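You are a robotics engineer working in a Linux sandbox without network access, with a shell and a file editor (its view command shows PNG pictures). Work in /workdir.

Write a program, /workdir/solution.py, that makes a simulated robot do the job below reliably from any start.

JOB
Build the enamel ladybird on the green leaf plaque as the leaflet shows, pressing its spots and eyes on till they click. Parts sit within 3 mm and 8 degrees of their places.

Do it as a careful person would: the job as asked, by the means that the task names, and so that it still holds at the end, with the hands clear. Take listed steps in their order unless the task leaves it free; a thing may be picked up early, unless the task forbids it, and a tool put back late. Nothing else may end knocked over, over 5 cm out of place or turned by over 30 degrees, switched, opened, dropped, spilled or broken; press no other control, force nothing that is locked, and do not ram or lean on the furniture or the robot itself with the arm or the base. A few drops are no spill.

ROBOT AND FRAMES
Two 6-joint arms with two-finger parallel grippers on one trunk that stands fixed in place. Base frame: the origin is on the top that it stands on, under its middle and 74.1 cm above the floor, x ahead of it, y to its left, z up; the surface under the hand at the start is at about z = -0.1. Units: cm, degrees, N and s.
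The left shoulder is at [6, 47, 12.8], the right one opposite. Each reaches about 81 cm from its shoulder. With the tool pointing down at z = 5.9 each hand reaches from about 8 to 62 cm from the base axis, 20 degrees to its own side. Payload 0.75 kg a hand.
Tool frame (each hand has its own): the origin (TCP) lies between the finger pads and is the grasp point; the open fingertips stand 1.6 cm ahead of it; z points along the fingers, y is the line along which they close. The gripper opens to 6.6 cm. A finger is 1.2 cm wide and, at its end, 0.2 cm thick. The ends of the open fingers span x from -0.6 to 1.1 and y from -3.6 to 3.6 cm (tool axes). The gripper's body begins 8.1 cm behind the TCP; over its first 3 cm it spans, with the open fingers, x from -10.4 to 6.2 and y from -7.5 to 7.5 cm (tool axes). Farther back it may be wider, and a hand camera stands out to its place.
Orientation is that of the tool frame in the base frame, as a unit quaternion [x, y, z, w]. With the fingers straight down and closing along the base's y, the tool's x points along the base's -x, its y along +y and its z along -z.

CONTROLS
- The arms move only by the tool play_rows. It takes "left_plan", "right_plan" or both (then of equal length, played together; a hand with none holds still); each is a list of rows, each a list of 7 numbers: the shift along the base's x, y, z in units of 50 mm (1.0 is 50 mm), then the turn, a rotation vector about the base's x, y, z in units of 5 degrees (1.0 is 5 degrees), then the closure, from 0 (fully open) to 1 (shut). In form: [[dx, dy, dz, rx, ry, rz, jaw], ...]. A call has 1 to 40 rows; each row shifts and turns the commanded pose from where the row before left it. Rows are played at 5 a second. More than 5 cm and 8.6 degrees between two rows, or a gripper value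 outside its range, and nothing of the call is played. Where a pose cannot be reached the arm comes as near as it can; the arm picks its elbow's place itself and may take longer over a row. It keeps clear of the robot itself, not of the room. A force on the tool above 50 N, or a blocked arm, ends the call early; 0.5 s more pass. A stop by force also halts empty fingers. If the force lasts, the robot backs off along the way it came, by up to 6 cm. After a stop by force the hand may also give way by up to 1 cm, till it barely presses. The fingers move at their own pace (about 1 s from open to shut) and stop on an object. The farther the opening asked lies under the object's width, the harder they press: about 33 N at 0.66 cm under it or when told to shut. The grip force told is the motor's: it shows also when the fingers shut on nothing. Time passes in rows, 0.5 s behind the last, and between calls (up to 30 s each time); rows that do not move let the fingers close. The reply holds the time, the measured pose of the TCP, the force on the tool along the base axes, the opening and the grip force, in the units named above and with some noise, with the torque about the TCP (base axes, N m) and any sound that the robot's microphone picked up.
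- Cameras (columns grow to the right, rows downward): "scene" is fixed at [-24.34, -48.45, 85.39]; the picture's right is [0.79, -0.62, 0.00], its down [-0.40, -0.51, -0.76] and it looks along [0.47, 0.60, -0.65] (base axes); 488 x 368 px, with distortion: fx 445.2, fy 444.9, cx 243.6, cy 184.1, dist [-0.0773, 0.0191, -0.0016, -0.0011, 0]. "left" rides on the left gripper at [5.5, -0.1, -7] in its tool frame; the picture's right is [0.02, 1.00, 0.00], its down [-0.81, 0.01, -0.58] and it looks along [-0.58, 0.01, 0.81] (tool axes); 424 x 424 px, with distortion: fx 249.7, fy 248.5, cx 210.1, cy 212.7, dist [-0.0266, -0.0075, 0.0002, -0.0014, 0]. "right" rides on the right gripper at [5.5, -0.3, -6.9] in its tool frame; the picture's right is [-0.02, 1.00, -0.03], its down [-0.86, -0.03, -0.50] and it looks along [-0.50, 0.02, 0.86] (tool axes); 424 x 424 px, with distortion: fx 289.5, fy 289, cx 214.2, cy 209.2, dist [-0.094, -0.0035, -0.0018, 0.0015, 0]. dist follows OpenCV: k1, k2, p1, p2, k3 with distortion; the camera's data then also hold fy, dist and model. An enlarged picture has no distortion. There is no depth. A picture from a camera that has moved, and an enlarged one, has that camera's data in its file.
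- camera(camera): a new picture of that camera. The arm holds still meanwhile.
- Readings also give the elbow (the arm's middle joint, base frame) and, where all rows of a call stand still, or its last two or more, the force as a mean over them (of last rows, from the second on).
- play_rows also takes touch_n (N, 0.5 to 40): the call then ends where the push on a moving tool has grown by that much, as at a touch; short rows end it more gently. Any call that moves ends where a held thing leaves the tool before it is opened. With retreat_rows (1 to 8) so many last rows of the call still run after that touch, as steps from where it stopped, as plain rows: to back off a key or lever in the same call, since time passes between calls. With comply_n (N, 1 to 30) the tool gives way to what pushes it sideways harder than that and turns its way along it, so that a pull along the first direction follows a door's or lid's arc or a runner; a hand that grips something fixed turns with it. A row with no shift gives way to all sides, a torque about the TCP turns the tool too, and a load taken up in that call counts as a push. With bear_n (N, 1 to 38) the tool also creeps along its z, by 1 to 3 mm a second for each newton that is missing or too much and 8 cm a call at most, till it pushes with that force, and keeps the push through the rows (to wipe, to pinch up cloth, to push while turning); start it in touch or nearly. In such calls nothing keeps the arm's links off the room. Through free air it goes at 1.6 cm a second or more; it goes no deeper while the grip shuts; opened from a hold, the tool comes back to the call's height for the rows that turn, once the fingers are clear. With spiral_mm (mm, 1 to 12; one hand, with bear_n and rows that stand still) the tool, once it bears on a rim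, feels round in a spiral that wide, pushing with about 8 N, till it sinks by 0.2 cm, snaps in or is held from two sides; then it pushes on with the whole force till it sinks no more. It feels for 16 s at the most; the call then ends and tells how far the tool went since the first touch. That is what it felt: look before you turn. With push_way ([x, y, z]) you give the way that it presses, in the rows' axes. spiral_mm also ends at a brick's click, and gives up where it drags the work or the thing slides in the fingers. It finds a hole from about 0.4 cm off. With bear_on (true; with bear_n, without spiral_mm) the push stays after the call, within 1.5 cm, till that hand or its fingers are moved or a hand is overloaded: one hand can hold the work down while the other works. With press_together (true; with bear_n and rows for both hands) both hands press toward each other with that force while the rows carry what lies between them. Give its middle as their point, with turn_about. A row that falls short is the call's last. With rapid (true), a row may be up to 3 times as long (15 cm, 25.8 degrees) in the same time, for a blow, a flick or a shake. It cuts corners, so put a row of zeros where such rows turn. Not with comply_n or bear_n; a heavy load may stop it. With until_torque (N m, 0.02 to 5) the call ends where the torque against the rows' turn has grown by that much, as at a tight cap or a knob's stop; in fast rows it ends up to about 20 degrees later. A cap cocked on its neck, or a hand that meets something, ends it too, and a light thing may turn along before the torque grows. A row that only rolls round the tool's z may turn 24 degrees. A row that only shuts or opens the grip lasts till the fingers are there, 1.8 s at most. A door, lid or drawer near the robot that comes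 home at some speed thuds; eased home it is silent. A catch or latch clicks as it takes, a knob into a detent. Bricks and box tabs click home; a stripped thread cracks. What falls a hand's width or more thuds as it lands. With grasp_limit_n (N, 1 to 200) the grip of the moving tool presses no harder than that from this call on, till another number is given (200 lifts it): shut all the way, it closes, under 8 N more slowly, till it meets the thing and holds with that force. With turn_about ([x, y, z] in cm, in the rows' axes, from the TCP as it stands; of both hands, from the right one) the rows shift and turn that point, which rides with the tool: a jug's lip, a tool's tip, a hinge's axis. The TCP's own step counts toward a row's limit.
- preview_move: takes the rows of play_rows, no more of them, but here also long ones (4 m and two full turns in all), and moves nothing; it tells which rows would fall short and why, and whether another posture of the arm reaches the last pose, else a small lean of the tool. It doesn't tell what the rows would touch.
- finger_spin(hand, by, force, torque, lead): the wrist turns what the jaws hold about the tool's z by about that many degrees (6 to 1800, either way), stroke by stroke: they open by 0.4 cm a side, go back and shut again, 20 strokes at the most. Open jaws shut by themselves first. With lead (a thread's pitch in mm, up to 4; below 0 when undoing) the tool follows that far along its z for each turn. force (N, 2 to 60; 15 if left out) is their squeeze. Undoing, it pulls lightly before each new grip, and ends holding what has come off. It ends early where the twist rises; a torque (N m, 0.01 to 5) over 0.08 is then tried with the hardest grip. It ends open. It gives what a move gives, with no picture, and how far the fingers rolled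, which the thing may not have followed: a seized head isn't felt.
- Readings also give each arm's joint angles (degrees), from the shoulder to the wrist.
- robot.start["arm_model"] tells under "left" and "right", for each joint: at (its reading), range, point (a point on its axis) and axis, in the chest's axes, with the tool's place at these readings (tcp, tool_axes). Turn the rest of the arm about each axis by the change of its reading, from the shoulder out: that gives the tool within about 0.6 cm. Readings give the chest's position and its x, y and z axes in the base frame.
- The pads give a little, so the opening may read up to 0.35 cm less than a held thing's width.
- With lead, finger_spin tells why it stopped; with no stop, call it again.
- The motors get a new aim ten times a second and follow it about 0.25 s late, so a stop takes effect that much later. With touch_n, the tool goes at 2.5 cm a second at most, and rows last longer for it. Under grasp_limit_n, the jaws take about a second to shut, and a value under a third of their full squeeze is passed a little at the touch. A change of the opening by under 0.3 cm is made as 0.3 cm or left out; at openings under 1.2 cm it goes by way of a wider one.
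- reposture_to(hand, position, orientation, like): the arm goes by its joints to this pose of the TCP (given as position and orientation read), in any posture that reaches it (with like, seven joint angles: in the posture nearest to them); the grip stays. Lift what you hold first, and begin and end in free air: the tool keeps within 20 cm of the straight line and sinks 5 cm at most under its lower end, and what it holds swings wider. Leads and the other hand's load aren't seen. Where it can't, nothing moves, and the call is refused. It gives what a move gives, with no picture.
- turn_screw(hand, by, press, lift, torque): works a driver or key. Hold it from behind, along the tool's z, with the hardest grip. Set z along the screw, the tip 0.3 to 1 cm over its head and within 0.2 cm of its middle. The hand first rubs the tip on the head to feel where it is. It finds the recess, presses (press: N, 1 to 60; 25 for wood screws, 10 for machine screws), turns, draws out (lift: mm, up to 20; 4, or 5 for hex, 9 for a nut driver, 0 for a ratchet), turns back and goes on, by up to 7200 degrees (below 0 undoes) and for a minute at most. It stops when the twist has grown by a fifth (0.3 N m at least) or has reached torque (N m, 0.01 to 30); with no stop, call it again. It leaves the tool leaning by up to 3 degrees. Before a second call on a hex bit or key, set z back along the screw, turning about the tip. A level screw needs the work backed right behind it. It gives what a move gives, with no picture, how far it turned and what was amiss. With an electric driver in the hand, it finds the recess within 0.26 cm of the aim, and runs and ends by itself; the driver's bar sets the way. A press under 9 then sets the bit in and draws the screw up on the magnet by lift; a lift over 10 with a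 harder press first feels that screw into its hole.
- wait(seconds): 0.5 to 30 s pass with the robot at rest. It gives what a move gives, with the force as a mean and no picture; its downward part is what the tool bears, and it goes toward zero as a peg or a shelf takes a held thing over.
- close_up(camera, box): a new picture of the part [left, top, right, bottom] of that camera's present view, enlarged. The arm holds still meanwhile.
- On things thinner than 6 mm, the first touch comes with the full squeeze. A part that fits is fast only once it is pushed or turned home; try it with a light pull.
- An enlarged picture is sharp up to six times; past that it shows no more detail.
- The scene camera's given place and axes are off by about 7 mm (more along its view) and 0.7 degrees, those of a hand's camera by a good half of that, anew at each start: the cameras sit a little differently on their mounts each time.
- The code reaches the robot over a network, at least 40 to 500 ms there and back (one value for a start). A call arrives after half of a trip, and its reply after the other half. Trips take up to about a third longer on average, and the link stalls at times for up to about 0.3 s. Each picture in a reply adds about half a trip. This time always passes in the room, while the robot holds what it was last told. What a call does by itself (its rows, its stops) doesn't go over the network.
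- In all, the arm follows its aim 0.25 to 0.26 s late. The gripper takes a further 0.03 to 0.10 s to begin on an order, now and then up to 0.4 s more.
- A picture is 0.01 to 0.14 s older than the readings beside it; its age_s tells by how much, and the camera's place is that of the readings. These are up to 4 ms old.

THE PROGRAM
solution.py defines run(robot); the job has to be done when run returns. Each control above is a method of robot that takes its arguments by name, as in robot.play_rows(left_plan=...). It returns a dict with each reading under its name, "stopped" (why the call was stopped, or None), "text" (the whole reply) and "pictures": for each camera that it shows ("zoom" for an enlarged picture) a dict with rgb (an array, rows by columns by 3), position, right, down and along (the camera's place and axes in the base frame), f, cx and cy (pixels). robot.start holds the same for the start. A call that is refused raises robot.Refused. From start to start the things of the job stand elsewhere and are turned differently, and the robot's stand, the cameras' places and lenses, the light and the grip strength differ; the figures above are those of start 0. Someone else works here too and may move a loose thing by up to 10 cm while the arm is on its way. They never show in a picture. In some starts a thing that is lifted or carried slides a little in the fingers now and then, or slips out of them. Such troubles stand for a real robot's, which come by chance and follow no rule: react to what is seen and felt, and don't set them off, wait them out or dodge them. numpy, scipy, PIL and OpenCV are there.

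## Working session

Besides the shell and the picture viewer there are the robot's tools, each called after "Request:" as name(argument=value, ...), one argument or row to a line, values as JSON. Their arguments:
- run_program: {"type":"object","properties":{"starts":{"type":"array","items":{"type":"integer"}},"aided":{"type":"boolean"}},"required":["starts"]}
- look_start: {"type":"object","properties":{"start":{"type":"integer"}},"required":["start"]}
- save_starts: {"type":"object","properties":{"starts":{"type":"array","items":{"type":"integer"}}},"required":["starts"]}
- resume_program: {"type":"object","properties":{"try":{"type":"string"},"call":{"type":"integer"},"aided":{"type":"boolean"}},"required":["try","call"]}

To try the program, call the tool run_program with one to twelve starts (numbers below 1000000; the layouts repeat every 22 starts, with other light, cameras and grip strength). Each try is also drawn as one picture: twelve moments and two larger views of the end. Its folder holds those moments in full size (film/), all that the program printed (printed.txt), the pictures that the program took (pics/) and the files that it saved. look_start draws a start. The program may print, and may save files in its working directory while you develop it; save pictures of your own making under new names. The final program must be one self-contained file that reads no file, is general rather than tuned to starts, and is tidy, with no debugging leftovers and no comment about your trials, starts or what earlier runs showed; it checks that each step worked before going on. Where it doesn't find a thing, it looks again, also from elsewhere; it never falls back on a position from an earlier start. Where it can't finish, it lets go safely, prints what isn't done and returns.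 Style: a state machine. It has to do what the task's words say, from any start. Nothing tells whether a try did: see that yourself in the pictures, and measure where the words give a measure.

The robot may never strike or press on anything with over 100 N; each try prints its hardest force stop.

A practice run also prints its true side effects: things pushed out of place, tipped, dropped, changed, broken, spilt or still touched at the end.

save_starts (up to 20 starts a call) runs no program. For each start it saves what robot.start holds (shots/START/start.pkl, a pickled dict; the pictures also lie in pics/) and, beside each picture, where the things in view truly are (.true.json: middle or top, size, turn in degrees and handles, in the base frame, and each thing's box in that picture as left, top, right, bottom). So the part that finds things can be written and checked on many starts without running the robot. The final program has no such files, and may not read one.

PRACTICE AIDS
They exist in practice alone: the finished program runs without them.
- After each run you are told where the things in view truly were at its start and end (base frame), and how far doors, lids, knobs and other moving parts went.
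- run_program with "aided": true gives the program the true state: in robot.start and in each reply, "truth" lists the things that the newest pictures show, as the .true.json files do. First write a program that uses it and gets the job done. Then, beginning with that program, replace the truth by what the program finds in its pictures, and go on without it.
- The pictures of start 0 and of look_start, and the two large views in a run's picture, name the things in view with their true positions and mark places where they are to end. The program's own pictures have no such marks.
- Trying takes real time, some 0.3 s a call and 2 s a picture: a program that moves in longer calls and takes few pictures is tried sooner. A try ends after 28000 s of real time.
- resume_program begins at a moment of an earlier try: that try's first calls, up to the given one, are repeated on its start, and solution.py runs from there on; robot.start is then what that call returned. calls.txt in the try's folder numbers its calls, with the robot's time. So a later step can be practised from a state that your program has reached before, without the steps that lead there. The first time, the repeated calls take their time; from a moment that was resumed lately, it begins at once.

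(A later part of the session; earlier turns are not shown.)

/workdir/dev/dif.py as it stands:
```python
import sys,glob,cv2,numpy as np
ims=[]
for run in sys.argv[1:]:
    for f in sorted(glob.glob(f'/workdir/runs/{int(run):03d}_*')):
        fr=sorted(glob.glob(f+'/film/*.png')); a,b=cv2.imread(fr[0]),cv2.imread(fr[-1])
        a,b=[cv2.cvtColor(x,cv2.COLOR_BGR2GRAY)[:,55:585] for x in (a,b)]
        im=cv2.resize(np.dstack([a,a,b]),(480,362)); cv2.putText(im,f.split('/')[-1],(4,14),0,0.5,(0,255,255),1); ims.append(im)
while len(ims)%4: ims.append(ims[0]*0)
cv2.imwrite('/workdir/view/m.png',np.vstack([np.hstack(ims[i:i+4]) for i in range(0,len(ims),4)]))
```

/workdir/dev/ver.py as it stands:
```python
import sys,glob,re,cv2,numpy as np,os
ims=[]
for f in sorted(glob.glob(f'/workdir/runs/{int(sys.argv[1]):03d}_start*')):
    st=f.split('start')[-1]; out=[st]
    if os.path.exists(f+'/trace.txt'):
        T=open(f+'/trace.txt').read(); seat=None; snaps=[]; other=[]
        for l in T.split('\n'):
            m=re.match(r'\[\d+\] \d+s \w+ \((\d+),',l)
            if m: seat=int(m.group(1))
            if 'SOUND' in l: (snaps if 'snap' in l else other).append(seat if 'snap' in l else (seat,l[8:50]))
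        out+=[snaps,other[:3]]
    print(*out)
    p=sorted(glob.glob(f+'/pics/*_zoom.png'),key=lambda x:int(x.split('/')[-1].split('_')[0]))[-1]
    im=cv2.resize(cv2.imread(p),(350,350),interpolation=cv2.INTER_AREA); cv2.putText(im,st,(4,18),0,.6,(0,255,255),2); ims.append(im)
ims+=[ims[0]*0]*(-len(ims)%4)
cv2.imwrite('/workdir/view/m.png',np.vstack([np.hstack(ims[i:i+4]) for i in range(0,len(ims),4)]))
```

Request:
run_program(
  starts=[183,184,185,186,187,188,189,190,191,192,193,194],
)

```text
start 183: the program ran to its end; ended at 1878 s after 1478 calls; force stops 0; side effects: none; picture: runs/033_start183/film.png
truly, at the start (base frame, cm): leaf plaque middle [35.5, 18.5, 1.5], turned -114.0 degrees; ladybird leg middle [38.9, 50.8, 0.1], turned 4.0 degrees; ladybird leg middle [39.0, 45.2, 0.1], turned -31.0 degrees; ladybird leg middle [37.5, 39.2, 0.1], turned -11.0 degrees; ladybird leg middle [48.6, 45.7, 0.1], turned -7.0 degrees; ladybird leg middle [58.0, 41.7, 0.1], turned -3.0 degrees; ladybird leg middle [47.5, 39.7, 0.1], turned -23.0 degrees; ladybird feeler middle [33.3, 34.7, 0.1], turned -24.0 degrees; ladybird feeler middle [52.5, 33.0, 0.1], turned 21.0 degrees; right wing case middle [22.8, 2.1, 0.2], turned 89.0 degrees; left wing case middle [25.5, -10.9, 0.2], turned 75.0 degrees; ladybird collar middle [44.4, -3.0, 0.2], turned -87.0 degrees; ladybird head middle [34.9, -17.2, 0.2], turned -98.0 degrees; ladybird spot middle [42.7, -17.2, 0.3], turned 43.0 degrees; ladybird spot middle [20.2, 36.1, 0.3], turned 80.0 degrees; ladybird spot middle [35.5, -1.9, 0.3], turned 67.0 degrees
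truly, at the end (base frame, cm): leaf plaque middle [35.5, 18.5, 1.5], turned -114.0 degrees; ladybird leg middle [34.4, 11.9, 1.1], turned -86.0 degrees; ladybird leg middle [30.0, 13.1, 1.1], turned -114.0 degrees; ladybird leg middle [36.0, 26.2, 1.1], turned 66.0 degrees; ladybird leg middle [31.1, 27.1, 1.1], turned 97.0 degrees; ladybird leg middle [26.3, 16.0, 1.1], turned -144.0 degrees; ladybird leg middle [39.6, 23.8, 1.1], turned 38.0 degrees; ladybird feeler middle [45.2, 17.0, 1.1], turned 4.0 degrees; ladybird feeler middle [43.2, 12.4, 1.1], turned -52.0 degrees; right wing case middle [30.8, 17.3, 2.3], turned -114.0 degrees; left wing case middle [33.2, 22.9, 2.3], turned -114.0 degrees; ladybird collar middle [38.6, 17.2, 2.3], turned -114.0 degrees; ladybird head middle [41.6, 15.9, 2.3], turned -115.0 degrees; ladybird spot middle [29.2, 23.3, 3.6], turned 19.0 degrees; ladybird spot middle [32.8, 22.6, 3.6], turned 85.0 degrees; ladybird spot middle [27.7, 20.1, 3.6], turned -138.0 degrees

start 184: the program ran to its end; ended at 2454 s after 1516 calls; force stops 0; side effects: none; picture: runs/033_start184/film.png
truly, at the start (base frame, cm): leaf plaque middle [33.6, 15.1, 1.2], turned -100.0 degrees; ladybird leg middle [45.5, 33.9, -0.1], turned -154.0 degrees; ladybird leg middle [31.1, 44.2, -0.1], turned -14.0 degrees; ladybird leg middle [33.4, 40.1, -0.1], turned 2.0 degrees; ladybird leg middle [44.8, 46.5, -0.1], turned 23.0 degrees; ladybird leg middle [35.2, 50.7, -0.1], turned -9.0 degrees; ladybird leg middle [33.9, 33.1, -0.1], turned 164.0 degrees; ladybird feeler middle [42.9, 38.9, -0.1], turned -171.0 degrees; ladybird feeler middle [45.8, 43.0, -0.1], turned -169.0 degrees; right wing case middle [21.0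, -11.7, -0.1], turned -104.0 degrees; left wing case middle [27.5, -3.5, -0.1], turned -88.0 degrees; ladybird collar middle [44.6, -7.7, -0.1], turned -105.0 degrees; ladybird head middle [32.4, -13.7, -0.1], turned -121.0 degrees; ladybird spot middle [20.1, 39.2, 0.1], turned 127.0 degrees; ladybird spot middle [21.9, 44.3, 0.1], turned 91.0 degrees; ladybird spot middle [40.0, 1.6, 0.1], turned 100.0 degrees
truly, at the end (base frame, cm): leaf plaque middle [33.5, 15.2, 1.2], turned -100.0 degrees; ladybird leg middle [29.6, 8.8, 0.8], turned -100.0 degrees; ladybird leg middle [27.3, 22.1, 0.8], turned 110.0 degrees; ladybird leg middle [32.0, 22.5, 0.8], turned 81.0 degrees; ladybird leg middle [36.0, 21.1, 0.8], turned 52.0 degrees; ladybird leg middle [33.9, 8.7, 0.8], turned -71.0 degrees; ladybird leg middle [25.4, 10.7, 0.8], turned -129.0 degrees; ladybird feeler middle [42.8, 16.0, 0.8], turned 18.0 degrees; ladybird feeler middle [42.0, 11.3, 0.8], turned -37.0 degrees; right wing case middle [29.2, 13.0, 1.9], turned -100.0 degrees; left wing case middle [30.3, 18.7, 1.9], turned -100.0 degrees; ladybird collar middle [36.6, 14.7, 1.9], turned -100.0 degrees; ladybird head middle [39.7, 14.1, 1.9], turned -100.0 degrees; ladybird spot middle [29.9, 18.3, 3.2], turned 154.0 degrees; ladybird spot middle [26.5, 18.1, 3.2], turned 21.0 degrees; ladybird spot middle [29.1, 13.4, 3.2], turned 63.0 degrees

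start 185: the program ran to its end; ended at 2705 s after 1764 calls; force stops 0; side effects: none; picture: runs/033_start185/film.png
truly, at the start (base frame, cm): leaf plaque middle [30.9, 11.8, 1.0], turned -56.0 degrees; ladybird leg middle [31.9, 47.3, -0.3], turned -4.0 degrees; ladybird leg middle [43.3, 34.6, -0.3], turned -1.0 degrees; ladybird leg middle [31.8, 36.1, -0.3], turned -5.0 degrees; ladybird leg middle [43.7, 48.5, -0.3], turned 36.0 degrees; ladybird leg middle [41.0, 41.5, -0.3], turned 26.0 degrees; ladybird leg middle [40.9, 37.6, -0.3], turned 6.0 degrees; ladybird feeler middle [34.5, 32.2, -0.3], turned -8.0 degrees; ladybird feeler middle [29.5, 44.0, -0.3], turned 3.0 degrees; right wing case middle [26.6, -19.0, -0.2], turned -101.0 degrees; left wing case middle [25.9, -8.6, -0.2], turned -106.0 degrees; ladybird collar middle [37.3, -10.6, -0.2], turned -90.0 degrees; ladybird head middle [41.1, -15.2, -0.2], turned -106.0 degrees; ladybird spot middle [54.2, -5.6, -0.1], turned 136.0 degrees; ladybird spot middle [56.4, -12.1, -0.1], turned 113.0 degrees; ladybird spot middle [22.8, 42.0, -0.1], turned 63.0 degrees
truly, at the end (base frame, cm): leaf plaque middle [30.8, 12.0, 1.0], turned -56.0 degrees; ladybird leg middle [32.3, 5.2, 0.6], turned -57.0 degrees; ladybird leg middle [28.3, 3.9, 0.6], turned -86.0 degrees; ladybird leg middle [28.8, 17.6, 0.6], turned 96.0 degrees; ladybird leg middle [25.2, 16.0, 0.6], turned 124.0 degrees; ladybird leg middle [35.2, 7.9, 0.6], turned -29.0 degrees; ladybird leg middle [22.4, 12.8, 0.6], turned 153.0 degrees; ladybird feeler middle [39.1, 14.8, 0.6], turned 5.0 degrees; ladybird feeler middle [36.6, 18.5, 0.6], turned 61.0 degrees; right wing case middle [29.5, 7.8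, 1.7], turned -56.0 degrees; left wing case middle [26.5, 12.3, 1.7], turned -57.0 degrees; ladybird collar middle [33.3, 13.6, 1.7], turned -57.0 degrees; ladybird head middle [35.7, 15.2, 1.7], turned -56.0 degrees; ladybird spot middle [31.5, 10.3, 2.9], turned -131.0 degrees; ladybird spot middle [26.0, 6.9, 2.9], turned 84.0 degrees; ladybird spot middle [24.3, 9.5, 2.9], turned 39.0 degrees

start 186: the program ran to its end; ended at 1996 s after 1483 calls; force stops 0; side effects: none; picture: runs/033_start186/film.png
truly, at the start (base frame, cm): leaf plaque middle [32.0, 14.9, 0.9], turned -110.0 degrees; ladybird leg middle [33.1, 48.8, -0.5], turned 15.0 degrees; ladybird leg middle [39.0, 43.3, -0.5], turned -30.0 degrees; ladybird leg middle [35.9, 37.5, -0.5], turned -4.0 degrees; ladybird leg middle [42.8, 48.7, -0.5], turned -35.0 degrees; ladybird leg middle [49.6, 41.5, -0.5], turned -3.0 degrees; ladybird leg middle [46.6, 33.1, -0.5], turned 11.0 degrees; ladybird feeler middle [33.2, 31.5, -0.5], turned 22.0 degrees; ladybird feeler middle [46.2, 28.0, -0.5], turned 40.0 degrees; right wing case middle [19.8, -5.4, -0.4], turned -98.0 degrees; left wing case middle [20.2, -13.1, -0.4], turned -96.0 degrees; ladybird collar middle [30.3, -8.1, -0.4], turned -77.0 degrees; ladybird head middle [34.0, -17.0, -0.4], turned -76.0 degrees; ladybird spot middle [31.4, 42.4, -0.3], turned 108.0 degrees; ladybird spot middle [35.2, -8.7, -0.3], turned 70.0 degrees; ladybird spot middle [14.8, 30.2, -0.3], turned 111.0 degrees
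truly, at the end (base frame, cm): leaf plaque middle [31.9, 14.9, 0.9], turned -110.0 degrees; ladybird leg middle [35.3, 20.1, 0.4], turned 42.0 degrees; ladybird leg middle [27.2, 22.5, 0.4], turned 101.0 degrees; ladybird leg middle [31.3, 8.9, 0.4], turned -82.0 degrees; ladybird leg middle [31.7, 22.1, 0.4], turned 71.0 degrees; ladybird leg middle [23.6, 12.0, 0.4], turned -139.0 degrees; ladybird leg middle [27.3, 9.5, 0.4], turned -109.0 degrees; ladybird feeler middle [40.8, 14.2, 0.4], turned 9.0 degrees; ladybird feeler middle [39.4, 9.8, 0.4], turned -48.0 degrees; right wing case middle [27.6, 13.5, 1.5], turned -110.0 degrees; left wing case middle [29.5, 18.7, 1.5], turned -109.0 degrees; ladybird collar middle [34.9, 13.9, 1.5], turned -110.0 degrees; ladybird head middle [37.6, 12.9, 1.5], turned -108.0 degrees; ladybird spot middle [32.2, 16.8, 2.8], turned 85.0 degrees; ladybird spot middle [24.7, 15.8, 2.8], turned 56.0 degrees; ladybird spot middle [25.8, 18.8, 2.8], turned 151.0 degrees

start 187: the program ran to its end; ended at 2158 s after 1723 calls; force stops 0; side effects: none; picture: runs/033_start187/film.png
truly, at the start (base frame, cm): leaf plaque middle [39.0, 14.3, 1.2], turned -81.0 degrees; ladybird leg middle [31.9, 46.7, -0.2], turned 15.0 degrees; ladybird leg middle [39.1, 31.3, -0.2], turned -15.0 degrees; ladybird leg middle [33.8, 38.5, -0.2], turned -19.0 degrees; ladybird leg middle [56.1, 49.7, -0.2], turned -40.0 degrees; ladybird leg middle [49.0, 43.3, -0.2], turned 5.0 degrees; ladybird leg middle [31.9, 29.2, -0.2], turned 171.0 degrees; ladybird feeler middle [35.2, 42.2, -0.2], turned -178.0 degrees; ladybird feeler middle [43.8, 33.7, -0.2], turned -6.0 degrees; right wing case middle [32.9, -17.2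, -0.2], turned -88.0 degrees; left wing case middle [30.6, -4.7, -0.2], turned -67.0 degrees; ladybird collar middle [41.8, -7.0, -0.2], turned -89.0 degrees; ladybird head middle [44.1, -16.7, -0.2], turned -88.0 degrees; ladybird spot middle [28.8, 50.0, 0.0], turned 36.0 degrees; ladybird spot middle [26.1, 41.1, 0.0], turned 91.0 degrees; ladybird spot middle [59.8, -12.9, 0.0], turned 71.0 degrees
truly, at the end (base frame, cm): leaf plaque middle [38.8, 14.5, 1.2], turned -81.0 degrees; ladybird leg middle [35.0, 21.1, 0.7], turned 99.0 degrees; ladybird leg middle [39.3, 21.1, 0.7], turned 71.0 degrees; ladybird leg middle [41.3, 8.5, 0.7], turned -53.0 degrees; ladybird leg middle [30.5, 19.3, 0.7], turned 129.0 degrees; ladybird leg middle [32.4, 7.5, 0.7], turned -110.0 degrees; ladybird leg middle [37.2, 7.1, 0.7], turned -81.0 degrees; ladybird feeler middle [48.3, 13.6, 0.7], turned -19.0 degrees; ladybird feeler middle [47.6, 18.4, 0.7], turned 36.0 degrees; right wing case middle [35.4, 11.0, 1.9], turned -81.0 degrees; left wing case middle [34.5, 16.9, 1.9], turned -80.0 degrees; ladybird collar middle [42.0, 15.1, 1.9], turned -81.0 degrees; ladybird head middle [45.2, 15.6, 1.9], turned -81.0 degrees; ladybird spot middle [38.0, 16.5, 3.2], turned 2.0 degrees; ladybird spot middle [31.0, 15.1, 3.2], turned 91.0 degrees; ladybird spot middle [38.7, 12.5, 3.2], turned -159.0 degrees

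start 188: the program ran to its end; ended at 2649 s after 1687 calls; force stops 0; side effects: none; picture: runs/033_start188/film.png
truly, at the start (base frame, cm): leaf plaque middle [33.1, 20.4, 1.0], turned -93.0 degrees; ladybird leg middle [40.0, 51.2, -0.3], turned 12.0 degrees; ladybird leg middle [31.6, 46.6, -0.3], turned 4.0 degrees; ladybird leg middle [29.8, 40.4, -0.3], turned 15.0 degrees; ladybird leg middle [55.4, 37.9, -0.3], turned 17.0 degrees; ladybird leg middle [44.9, 46.7, -0.3], turned 14.0 degrees; ladybird leg middle [41.4, 39.6, -0.3], turned -16.0 degrees; ladybird feeler middle [28.5, 34.6, -0.3], turned -12.0 degrees; ladybird feeler middle [43.5, 33.4, -0.3], turned -14.0 degrees; right wing case middle [18.2, -14.9, -0.3], turned -122.0 degrees; left wing case middle [21.4, 0.5, -0.3], turned -110.0 degrees; ladybird collar middle [35.0, -6.5, -0.3], turned -82.0 degrees; ladybird head middle [33.6, -16.5, -0.3], turned -66.0 degrees; ladybird spot middle [33.6, 53.2, -0.1], turned 107.0 degrees; ladybird spot middle [55.7, -15.5, -0.1], turned 136.0 degrees; ladybird spot middle [14.9, 33.3, -0.1], turned 78.0 degrees
truly, at the end (base frame, cm): leaf plaque middle [33.0, 20.6, 1.0], turned -93.0 degrees; ladybird leg middle [26.2, 26.7, 0.6], turned 117.0 degrees; ladybird leg middle [30.7, 27.6, 0.6], turned 87.0 degrees; ladybird leg middle [34.8, 26.7, 0.6], turned 60.0 degrees; ladybird leg middle [25.6, 15.3, 0.6], turned -124.0 degrees; ladybird leg middle [34.1, 14.3, 0.6], turned -66.0 degrees; ladybird leg middle [29.9, 13.9, 0.6], turned -94.0 degrees; ladybird feeler middle [41.8, 17.7, 0.6], turned -31.0 degrees; ladybird feeler middle [42.0, 22.5, 0.6], turned 26.0 degrees; right wing case middle [29.1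, 18.0, 1.7], turned -93.0 degrees; left wing case middle [29.5, 23.7, 1.7], turned -93.0 degrees; ladybird collar middle [36.1, 20.5, 1.7], turned -93.0 degrees; ladybird head middle [39.1, 20.3, 1.7], turned -93.0 degrees; ladybird spot middle [32.7, 22.6, 3.0], turned 74.0 degrees; ladybird spot middle [32.4, 18.7, 3.0], turned 76.0 degrees; ladybird spot middle [25.6, 19.4, 3.0], turned 38.0 degrees

start 189: the program ran to its end; ended at 2045 s after 1498 calls; force stops 0; side effects: none; picture: runs/033_start189/film.png
truly, at the start (base frame, cm): leaf plaque middle [33.6, 16.1, 1.7], turned -67.0 degrees; ladybird leg middle [42.9, 48.7, 0.4], turned -23.0 degrees; ladybird leg middle [34.6, 40.5, 0.4], turned 11.0 degrees; ladybird leg middle [39.2, 35.6, 0.4], turned -1.0 degrees; ladybird leg middle [47.4, 28.3, 0.4], turned -177.0 degrees; ladybird leg middle [54.1, 38.8, 0.4], turned -17.0 degrees; ladybird leg middle [48.0, 32.6, 0.4], turned -12.0 degrees; ladybird feeler middle [39.6, 31.8, 0.4], turned 0.0 degrees; ladybird feeler middle [49.6, 48.4, 0.4], turned 150.0 degrees; right wing case middle [33.0, -17.9, 0.4], turned -52.0 degrees; left wing case middle [32.3, -4.6, 0.4], turned -69.0 degrees; ladybird collar middle [44.3, -18.6, 0.4], turned -89.0 degrees; ladybird head middle [41.7, -8.6, 0.4], turned -93.0 degrees; ladybird spot middle [18.6, 36.0, 0.6], turned 141.0 degrees; ladybird spot middle [17.1, 30.2, 0.6], turned 127.0 degrees; ladybird spot middle [26.9, 40.6, 0.6], turned 112.0 degrees
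truly, at the end (base frame, cm): leaf plaque middle [33.6, 16.2, 1.7], turned -68.0 degrees; ladybird leg middle [28.6, 21.4, 1.3], turned 112.0 degrees; ladybird leg middle [32.7, 22.2, 1.3], turned 84.0 degrees; ladybird leg middle [25.1, 18.7, 1.3], turned 142.0 degrees; ladybird leg middle [37.2, 11.2, 1.3], turned -40.0 degrees; ladybird leg middle [29.3, 8.4, 1.3], turned -98.0 degrees; ladybird leg middle [33.7, 9.1, 1.3], turned -68.0 degrees; ladybird feeler middle [42.5, 17.3, 1.3], turned -6.0 degrees; ladybird feeler middle [40.7, 21.6, 1.3], turned 51.0 degrees; right wing case middle [31.3, 12.2, 2.4], turned -67.0 degrees; left wing case middle [29.2, 17.4, 2.4], turned -68.0 degrees; ladybird collar middle [36.4, 17.4, 2.4], turned -67.0 degrees; ladybird head middle [39.1, 18.5, 2.4], turned -67.0 degrees; ladybird spot middle [27.6, 11.9, 3.6], turned 104.0 degrees; ladybird spot middle [29.1, 16.9, 3.6], turned 152.0 degrees; ladybird spot middle [32.5, 17.8, 3.6], turned 106.0 degrees

start 190: the program ran to its end; ended at 2914 s after 1736 calls; force stops 0; side effects: none; picture: runs/033_start190/film.png
truly, at the start (base frame, cm): leaf plaque middle [33.9, 13.7, 1.7], turned -94.0 degrees; ladybird leg middle [28.8, 48.0, 0.3], turned 19.0 degrees; ladybird leg middle [29.2, 42.8, 0.3], turned -13.0 degrees; ladybird leg middle [28.3, 37.0, 0.3], turned 8.0 degrees; ladybird leg middle [44.0, 49.7, 0.3], turned -15.0 degrees; ladybird leg middle [37.3, 47.4, 0.3], turned -14.0 degrees; ladybird leg middle [37.3, 42.4, 0.3], turned -12.0 degrees; ladybird feeler middle [31.6, 31.4, 0.3], turned -2.0 degrees; ladybird feeler middle [48.0, 31.1, 0.3], turned -49.0 degrees; right wing case middle [34.6, -16.2, 0.4], turned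 -53.0 degrees; left wing case middle [27.3, -2.2, 0.4], turned -96.0 degrees; ladybird collar middle [43.0, -9.5, 0.4], turned -88.0 degrees; ladybird head middle [37.2, -5.4, 0.4], turned -82.0 degrees; ladybird spot middle [12.4, 33.2, 0.5], turned 54.0 degrees; ladybird spot middle [21.6, 33.6, 0.5], turned 132.0 degrees; ladybird spot middle [15.6, 30.0, 0.5], turned 147.0 degrees
truly, at the end (base frame, cm): leaf plaque middle [33.6, 14.0, 1.7], turned -94.0 degrees; ladybird leg middle [26.2, 8.8, 1.2], turned -124.0 degrees; ladybird leg middle [30.5, 7.4, 1.2], turned -93.0 degrees; ladybird leg middle [26.9, 20.2, 1.2], turned 117.0 degrees; ladybird leg middle [35.6, 20.1, 1.2], turned 58.0 degrees; ladybird leg middle [31.4, 21.0, 1.2], turned 87.0 degrees; ladybird leg middle [34.7, 7.8, 1.2], turned -65.0 degrees; ladybird feeler middle [42.6, 15.8, 1.2], turned 25.0 degrees; ladybird feeler middle [42.3, 11.1, 1.2], turned -32.0 degrees; right wing case middle [29.8, 11.4, 2.4], turned -94.0 degrees; left wing case middle [30.1, 17.1, 2.4], turned -95.0 degrees; ladybird collar middle [36.8, 13.8, 2.4], turned -93.0 degrees; ladybird head middle [39.8, 13.6, 2.4], turned -93.0 degrees; ladybird spot middle [26.5, 16.2, 3.6], turned 21.0 degrees; ladybird spot middle [33.3, 16.0, 3.6], turned 127.0 degrees; ladybird spot middle [29.9, 16.7, 3.6], turned 166.0 degrees

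start 191: the program ran to its end; ended at 2035 s after 1604 calls; force stops 0; side effects: none; picture: runs/033_start191/film.png
truly, at the start (base frame, cm): leaf plaque middle [36.1, 10.6, 1.8], turned -90.0 degrees; ladybird leg middle [36.8, 46.2, 0.4], turned -6.0 degrees; ladybird leg middle [35.0, 42.4, 0.4], turned 18.0 degrees; ladybird leg middle [35.3, 33.8, 0.4], turned -36.0 degrees; ladybird leg middle [37.9, 27.7, 0.4], turned 21.0 degrees; ladybird leg middle [52.1, 36.0, 0.4], turned -22.0 degrees; ladybird leg middle [49.8, 32.6, 0.4], turned -1.0 degrees; ladybird feeler middle [56.8, 41.4, 0.4], turned -6.0 degrees; ladybird feeler middle [48.7, 26.5, 0.4], turned 0.0 degrees; right wing case middle [26.0, -17.3, 0.4], turned -93.0 degrees; left wing case middle [30.9, -7.3, 0.4], turned -115.0 degrees; ladybird collar middle [43.2, -9.4, 0.4], turned -100.0 degrees; ladybird head middle [37.2, -17.8, 0.4], turned -103.0 degrees; ladybird spot middle [16.6, 36.9, 0.6], turned 67.0 degrees; ladybird spot middle [27.9, 42.6, 0.6], turned 70.0 degrees; ladybird spot middle [20.5, 35.7, 0.6], turned 90.0 degrees
truly, at the end (base frame, cm): leaf plaque middle [36.1, 10.7, 1.8], turned -90.0 degrees; ladybird leg middle [33.3, 3.5, 1.3], turned -90.0 degrees; ladybird leg middle [33.3, 17.8, 1.3], turned 91.0 degrees; ladybird leg middle [37.7, 4.2, 1.3], turned -62.0 degrees; ladybird leg middle [37.7, 17.1, 1.3], turned 62.0 degrees; ladybird leg middle [28.6, 4.7, 1.3], turned -121.0 degrees; ladybird leg middle [28.6, 16.6, 1.3], turned 121.0 degrees; ladybird feeler middle [45.5, 13.1, 1.3], turned 28.0 degrees; ladybird feeler middle [45.5, 8.1, 1.3], turned -28.0 degrees; right wing case middle [32.2, 7.7, 2.5], turned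 -90.0 degrees; left wing case middle [32.2, 13.7, 2.5], turned -89.0 degrees; ladybird collar middle [39.4, 10.7, 2.5], turned -90.0 degrees; ladybird head middle [42.6, 10.6, 2.5], turned -90.0 degrees; ladybird spot middle [35.7, 8.6, 3.9], turned -19.0 degrees; ladybird spot middle [35.7, 12.7, 3.9], turned 42.0 degrees; ladybird spot middle [28.4, 12.4, 3.9], turned 90.0 degrees

start 192: the program ran to its end; ended at 2302 s after 1490 calls; force stops 0; side effects: none; picture: runs/033_start192/film.png
truly, at the start (base frame, cm): leaf plaque middle [35.3, 21.0, 1.3], turned -101.0 degrees; ladybird leg middle [40.7, 56.0, -0.1], turned -7.0 degrees; ladybird leg middle [37.9, 48.1, -0.1], turned -30.0 degrees; ladybird leg middle [35.8, 43.4, -0.1], turned 10.0 degrees; ladybird leg middle [56.3, 45.7, -0.1], turned -36.0 degrees; ladybird leg middle [48.5, 46.7, -0.1], turned -5.0 degrees; ladybird leg middle [57.7, 39.0, -0.1], turned 3.0 degrees; ladybird feeler middle [35.7, 37.3, -0.1], turned -1.0 degrees; ladybird feeler middle [44.3, 36.3, -0.1], turned -10.0 degrees; right wing case middle [18.2, 5.7, 0.0], turned 84.0 degrees; left wing case middle [24.4, -6.9, 0.0], turned 73.0 degrees; ladybird collar middle [33.3, 2.1, 0.0], turned -108.0 degrees; ladybird head middle [35.6, -8.8, 0.0], turned -71.0 degrees; ladybird spot middle [22.5, 48.4, 0.1], turned 87.0 degrees; ladybird spot middle [51.7, -8.7, 0.1], turned 58.0 degrees; ladybird spot middle [27.9, 44.3, 0.1], turned 98.0 degrees
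truly, at the end (base frame, cm): leaf plaque middle [35.3, 21.0, 1.3], turned -101.0 degrees; ladybird leg middle [35.6, 14.5, 0.9], turned -73.0 degrees; ladybird leg middle [31.2, 14.7, 0.9], turned -101.0 degrees; ladybird leg middle [38.0, 26.9, 0.9], turned 50.0 degrees; ladybird leg middle [34.0, 28.4, 0.9], turned 79.0 degrees; ladybird leg middle [29.2, 28.2, 0.9], turned 109.0 degrees; ladybird leg middle [26.9, 16.7, 0.9], turned -131.0 degrees; ladybird feeler middle [43.8, 16.8, 0.9], turned -40.0 degrees; ladybird feeler middle [44.8, 21.6, 0.9], turned 16.0 degrees; right wing case middle [31.0, 18.9, 2.0], turned -101.0 degrees; left wing case middle [32.2, 24.7, 2.0], turned -101.0 degrees; ladybird collar middle [38.4, 20.4, 2.0], turned -102.0 degrees; ladybird head middle [41.6, 19.8, 2.0], turned -102.0 degrees; ladybird spot middle [28.2, 24.2, 3.4], turned 74.0 degrees; ladybird spot middle [34.5, 19.2, 3.4], turned 16.0 degrees; ladybird spot middle [35.3, 23.1, 3.4], turned 58.0 degrees

start 193: the program ran to its end; ended at 2344 s after 1678 calls; force stops 0; side effects: none; picture: runs/033_start193/film.png
truly, at the start (base frame, cm): leaf plaque middle [37.6, 13.1, 1.4], turned -86.0 degrees; ladybird leg middle [35.8, 45.9, 0.0], turned -14.0 degrees; ladybird leg middle [33.5, 38.8, 0.0], turned 0.0 degrees; ladybird leg middle [32.1, 33.2, 0.0], turned -14.0 degrees; ladybird leg middle [45.9, 41.8, 0.0], turned 30.0 degrees; ladybird leg middle [47.9, 27.1, 0.0], turned -13.0 degrees; ladybird leg middle [35.2, 28.6, 0.0], turned -14.0 degrees; ladybird feeler middle [41.3, 34.3, 0.0], turned -20.0 degrees; ladybird feeler middle [52.7, 36.5, 0.0], turned 0.0 degrees; right wing case middle [17.6, -16.9, 0.0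], turned -85.0 degrees; left wing case middle [30.3, -5.4, 0.0], turned -86.0 degrees; ladybird collar middle [41.9, -12.3, 0.0], turned -143.0 degrees; ladybird head middle [34.3, -21.1, 0.0], turned -77.0 degrees; ladybird spot middle [20.6, 45.1, 0.2], turned 76.0 degrees; ladybird spot middle [19.8, 32.6, 0.2], turned 65.0 degrees; ladybird spot middle [26.6, 36.2, 0.2], turned 47.0 degrees
truly, at the end (base frame, cm): leaf plaque middle [37.6, 13.1, 1.4], turned -86.0 degrees; ladybird leg middle [30.7, 6.7, 0.9], turned -116.0 degrees; ladybird leg middle [30.0, 18.5, 0.9], turned 123.0 degrees; ladybird leg middle [39.6, 6.8, 0.9], turned -58.0 degrees; ladybird leg middle [38.7, 19.6, 0.9], turned 66.0 degrees; ladybird leg middle [35.3, 5.9, 0.9], turned -87.0 degrees; ladybird leg middle [34.4, 20.0, 0.9], turned 94.0 degrees; ladybird feeler middle [47.1, 11.2, 0.9], turned -24.0 degrees; ladybird feeler middle [46.7, 16.2, 0.9], turned 32.0 degrees; right wing case middle [34.0, 9.9, 2.1], turned -86.0 degrees; left wing case middle [33.7, 15.8, 2.1], turned -87.0 degrees; ladybird collar middle [40.9, 13.2, 2.1], turned -86.0 degrees; ladybird head middle [44.0, 13.5, 2.1], turned -86.0 degrees; ladybird spot middle [37.3, 11.1, 3.4], turned 49.0 degrees; ladybird spot middle [30.0, 14.3, 3.4], turned 84.0 degrees; ladybird spot middle [37.1, 15.1, 3.4], turned 19.0 degrees

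start 194: the program ran to its end; ended at 2098 s after 1505 calls; force stops 0; side effects: none; picture: runs/033_start194/film.png
truly, at the start (base frame, cm): leaf plaque middle [39.1, 12.2, 1.2], turned -74.0 degrees; ladybird leg middle [39.0, 47.3, -0.1], turned 29.0 degrees; ladybird leg middle [58.6, 35.2, -0.1], turned -156.0 degrees; ladybird leg middle [38.0, 28.5, -0.1], turned -10.0 degrees; ladybird leg middle [46.8, 28.4, -0.1], turned 164.0 degrees; ladybird leg middle [52.2, 41.4, -0.1], turned -37.0 degrees; ladybird leg middle [47.8, 33.7, -0.1], turned -11.0 degrees; ladybird feeler middle [36.0, 37.4, -0.1], turned -2.0 degrees; ladybird feeler middle [40.2, 40.4, -0.1], turned -4.0 degrees; right wing case middle [24.7, -19.9, 0.0], turned -97.0 degrees; left wing case middle [25.5, -3.1, 0.0], turned -61.0 degrees; ladybird collar middle [33.5, -10.6, 0.0], turned -125.0 degrees; ladybird head middle [34.2, -19.0, 0.0], turned -97.0 degrees; ladybird spot middle [56.2, -25.5, 0.1], turned 65.0 degrees; ladybird spot middle [24.2, 40.1, 0.1], turned 49.0 degrees; ladybird spot middle [28.5, 37.1, 0.1], turned 67.0 degrees
truly, at the end (base frame, cm): leaf plaque middle [38.3, 12.9, 1.2], turned -75.0 degrees; ladybird leg middle [38.2, 18.7, 0.8], turned 77.0 degrees; ladybird leg middle [33.4, 6.0, 0.8], turned -104.0 degrees; ladybird leg middle [34.3, 18.4, 0.8], turned 106.0 degrees; ladybird leg middle [37.6, 6.0, 0.8], turned -75.0 degrees; ladybird leg middle [30.6, 16.3, 0.8], turned 135.0 degrees; ladybird leg middle [41.2, 7.6, 0.8], turned -47.0 degrees; ladybird feeler middle [46.9, 12.9, 0.8], turned -12.0 degrees; ladybird feeler middle [45.8, 17.2, 0.8], turned 43.0 degrees; right wing case middle [35.7, 9.4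, 1.8], turned -74.0 degrees; left wing case middle [34.3, 14.5, 1.8], turned -75.0 degrees; ladybird collar middle [41.2, 13.6, 1.8], turned -75.0 degrees; ladybird head middle [44.0, 14.4, 1.8], turned -75.0 degrees; ladybird spot middle [32.2, 9.6, 3.0], turned -129.0 degrees; ladybird spot middle [34.2, 14.1, 3.0], turned 62.0 degrees; ladybird spot middle [37.5, 14.5, 3.0], turned 23.0 degrees
```

```bash
cd /workdir && md5sum solution.py && for d in runs/033_*; do echo "$d: [$(cat $d/printed.txt)]"; done; ls runs/033_start183; head -5 runs/033_start183/calls.txt; grep -il "snap\|heard" runs/033_start183/*.txt; cd dev && python ver.py 33 >/dev/null && cp ../view/m.png ../view/ver33.png && python dif.py 33 && cp ../view/m.png ../view/dif33.png
```

```text
7fa911aa3828e93e1420f4b0b060b7ca  solution.py
runs/033_start183: []
runs/033_start184: []
runs/033_start185: []
runs/033_start186: []
runs/033_start187: []
runs/033_start188: []
runs/033_start189: []
runs/033_start190: []
runs/033_start191: []
runs/033_start192: []
runs/033_start193: []
runs/033_start194: []
calls.txt
film
film.png
pics
printed.txt
solution.py
1 5.6 s play_rows
2 7.8 s play_rows
3 9.1 s play_rows
4 9.2 s close_up
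5 10.5 s play_rows
```

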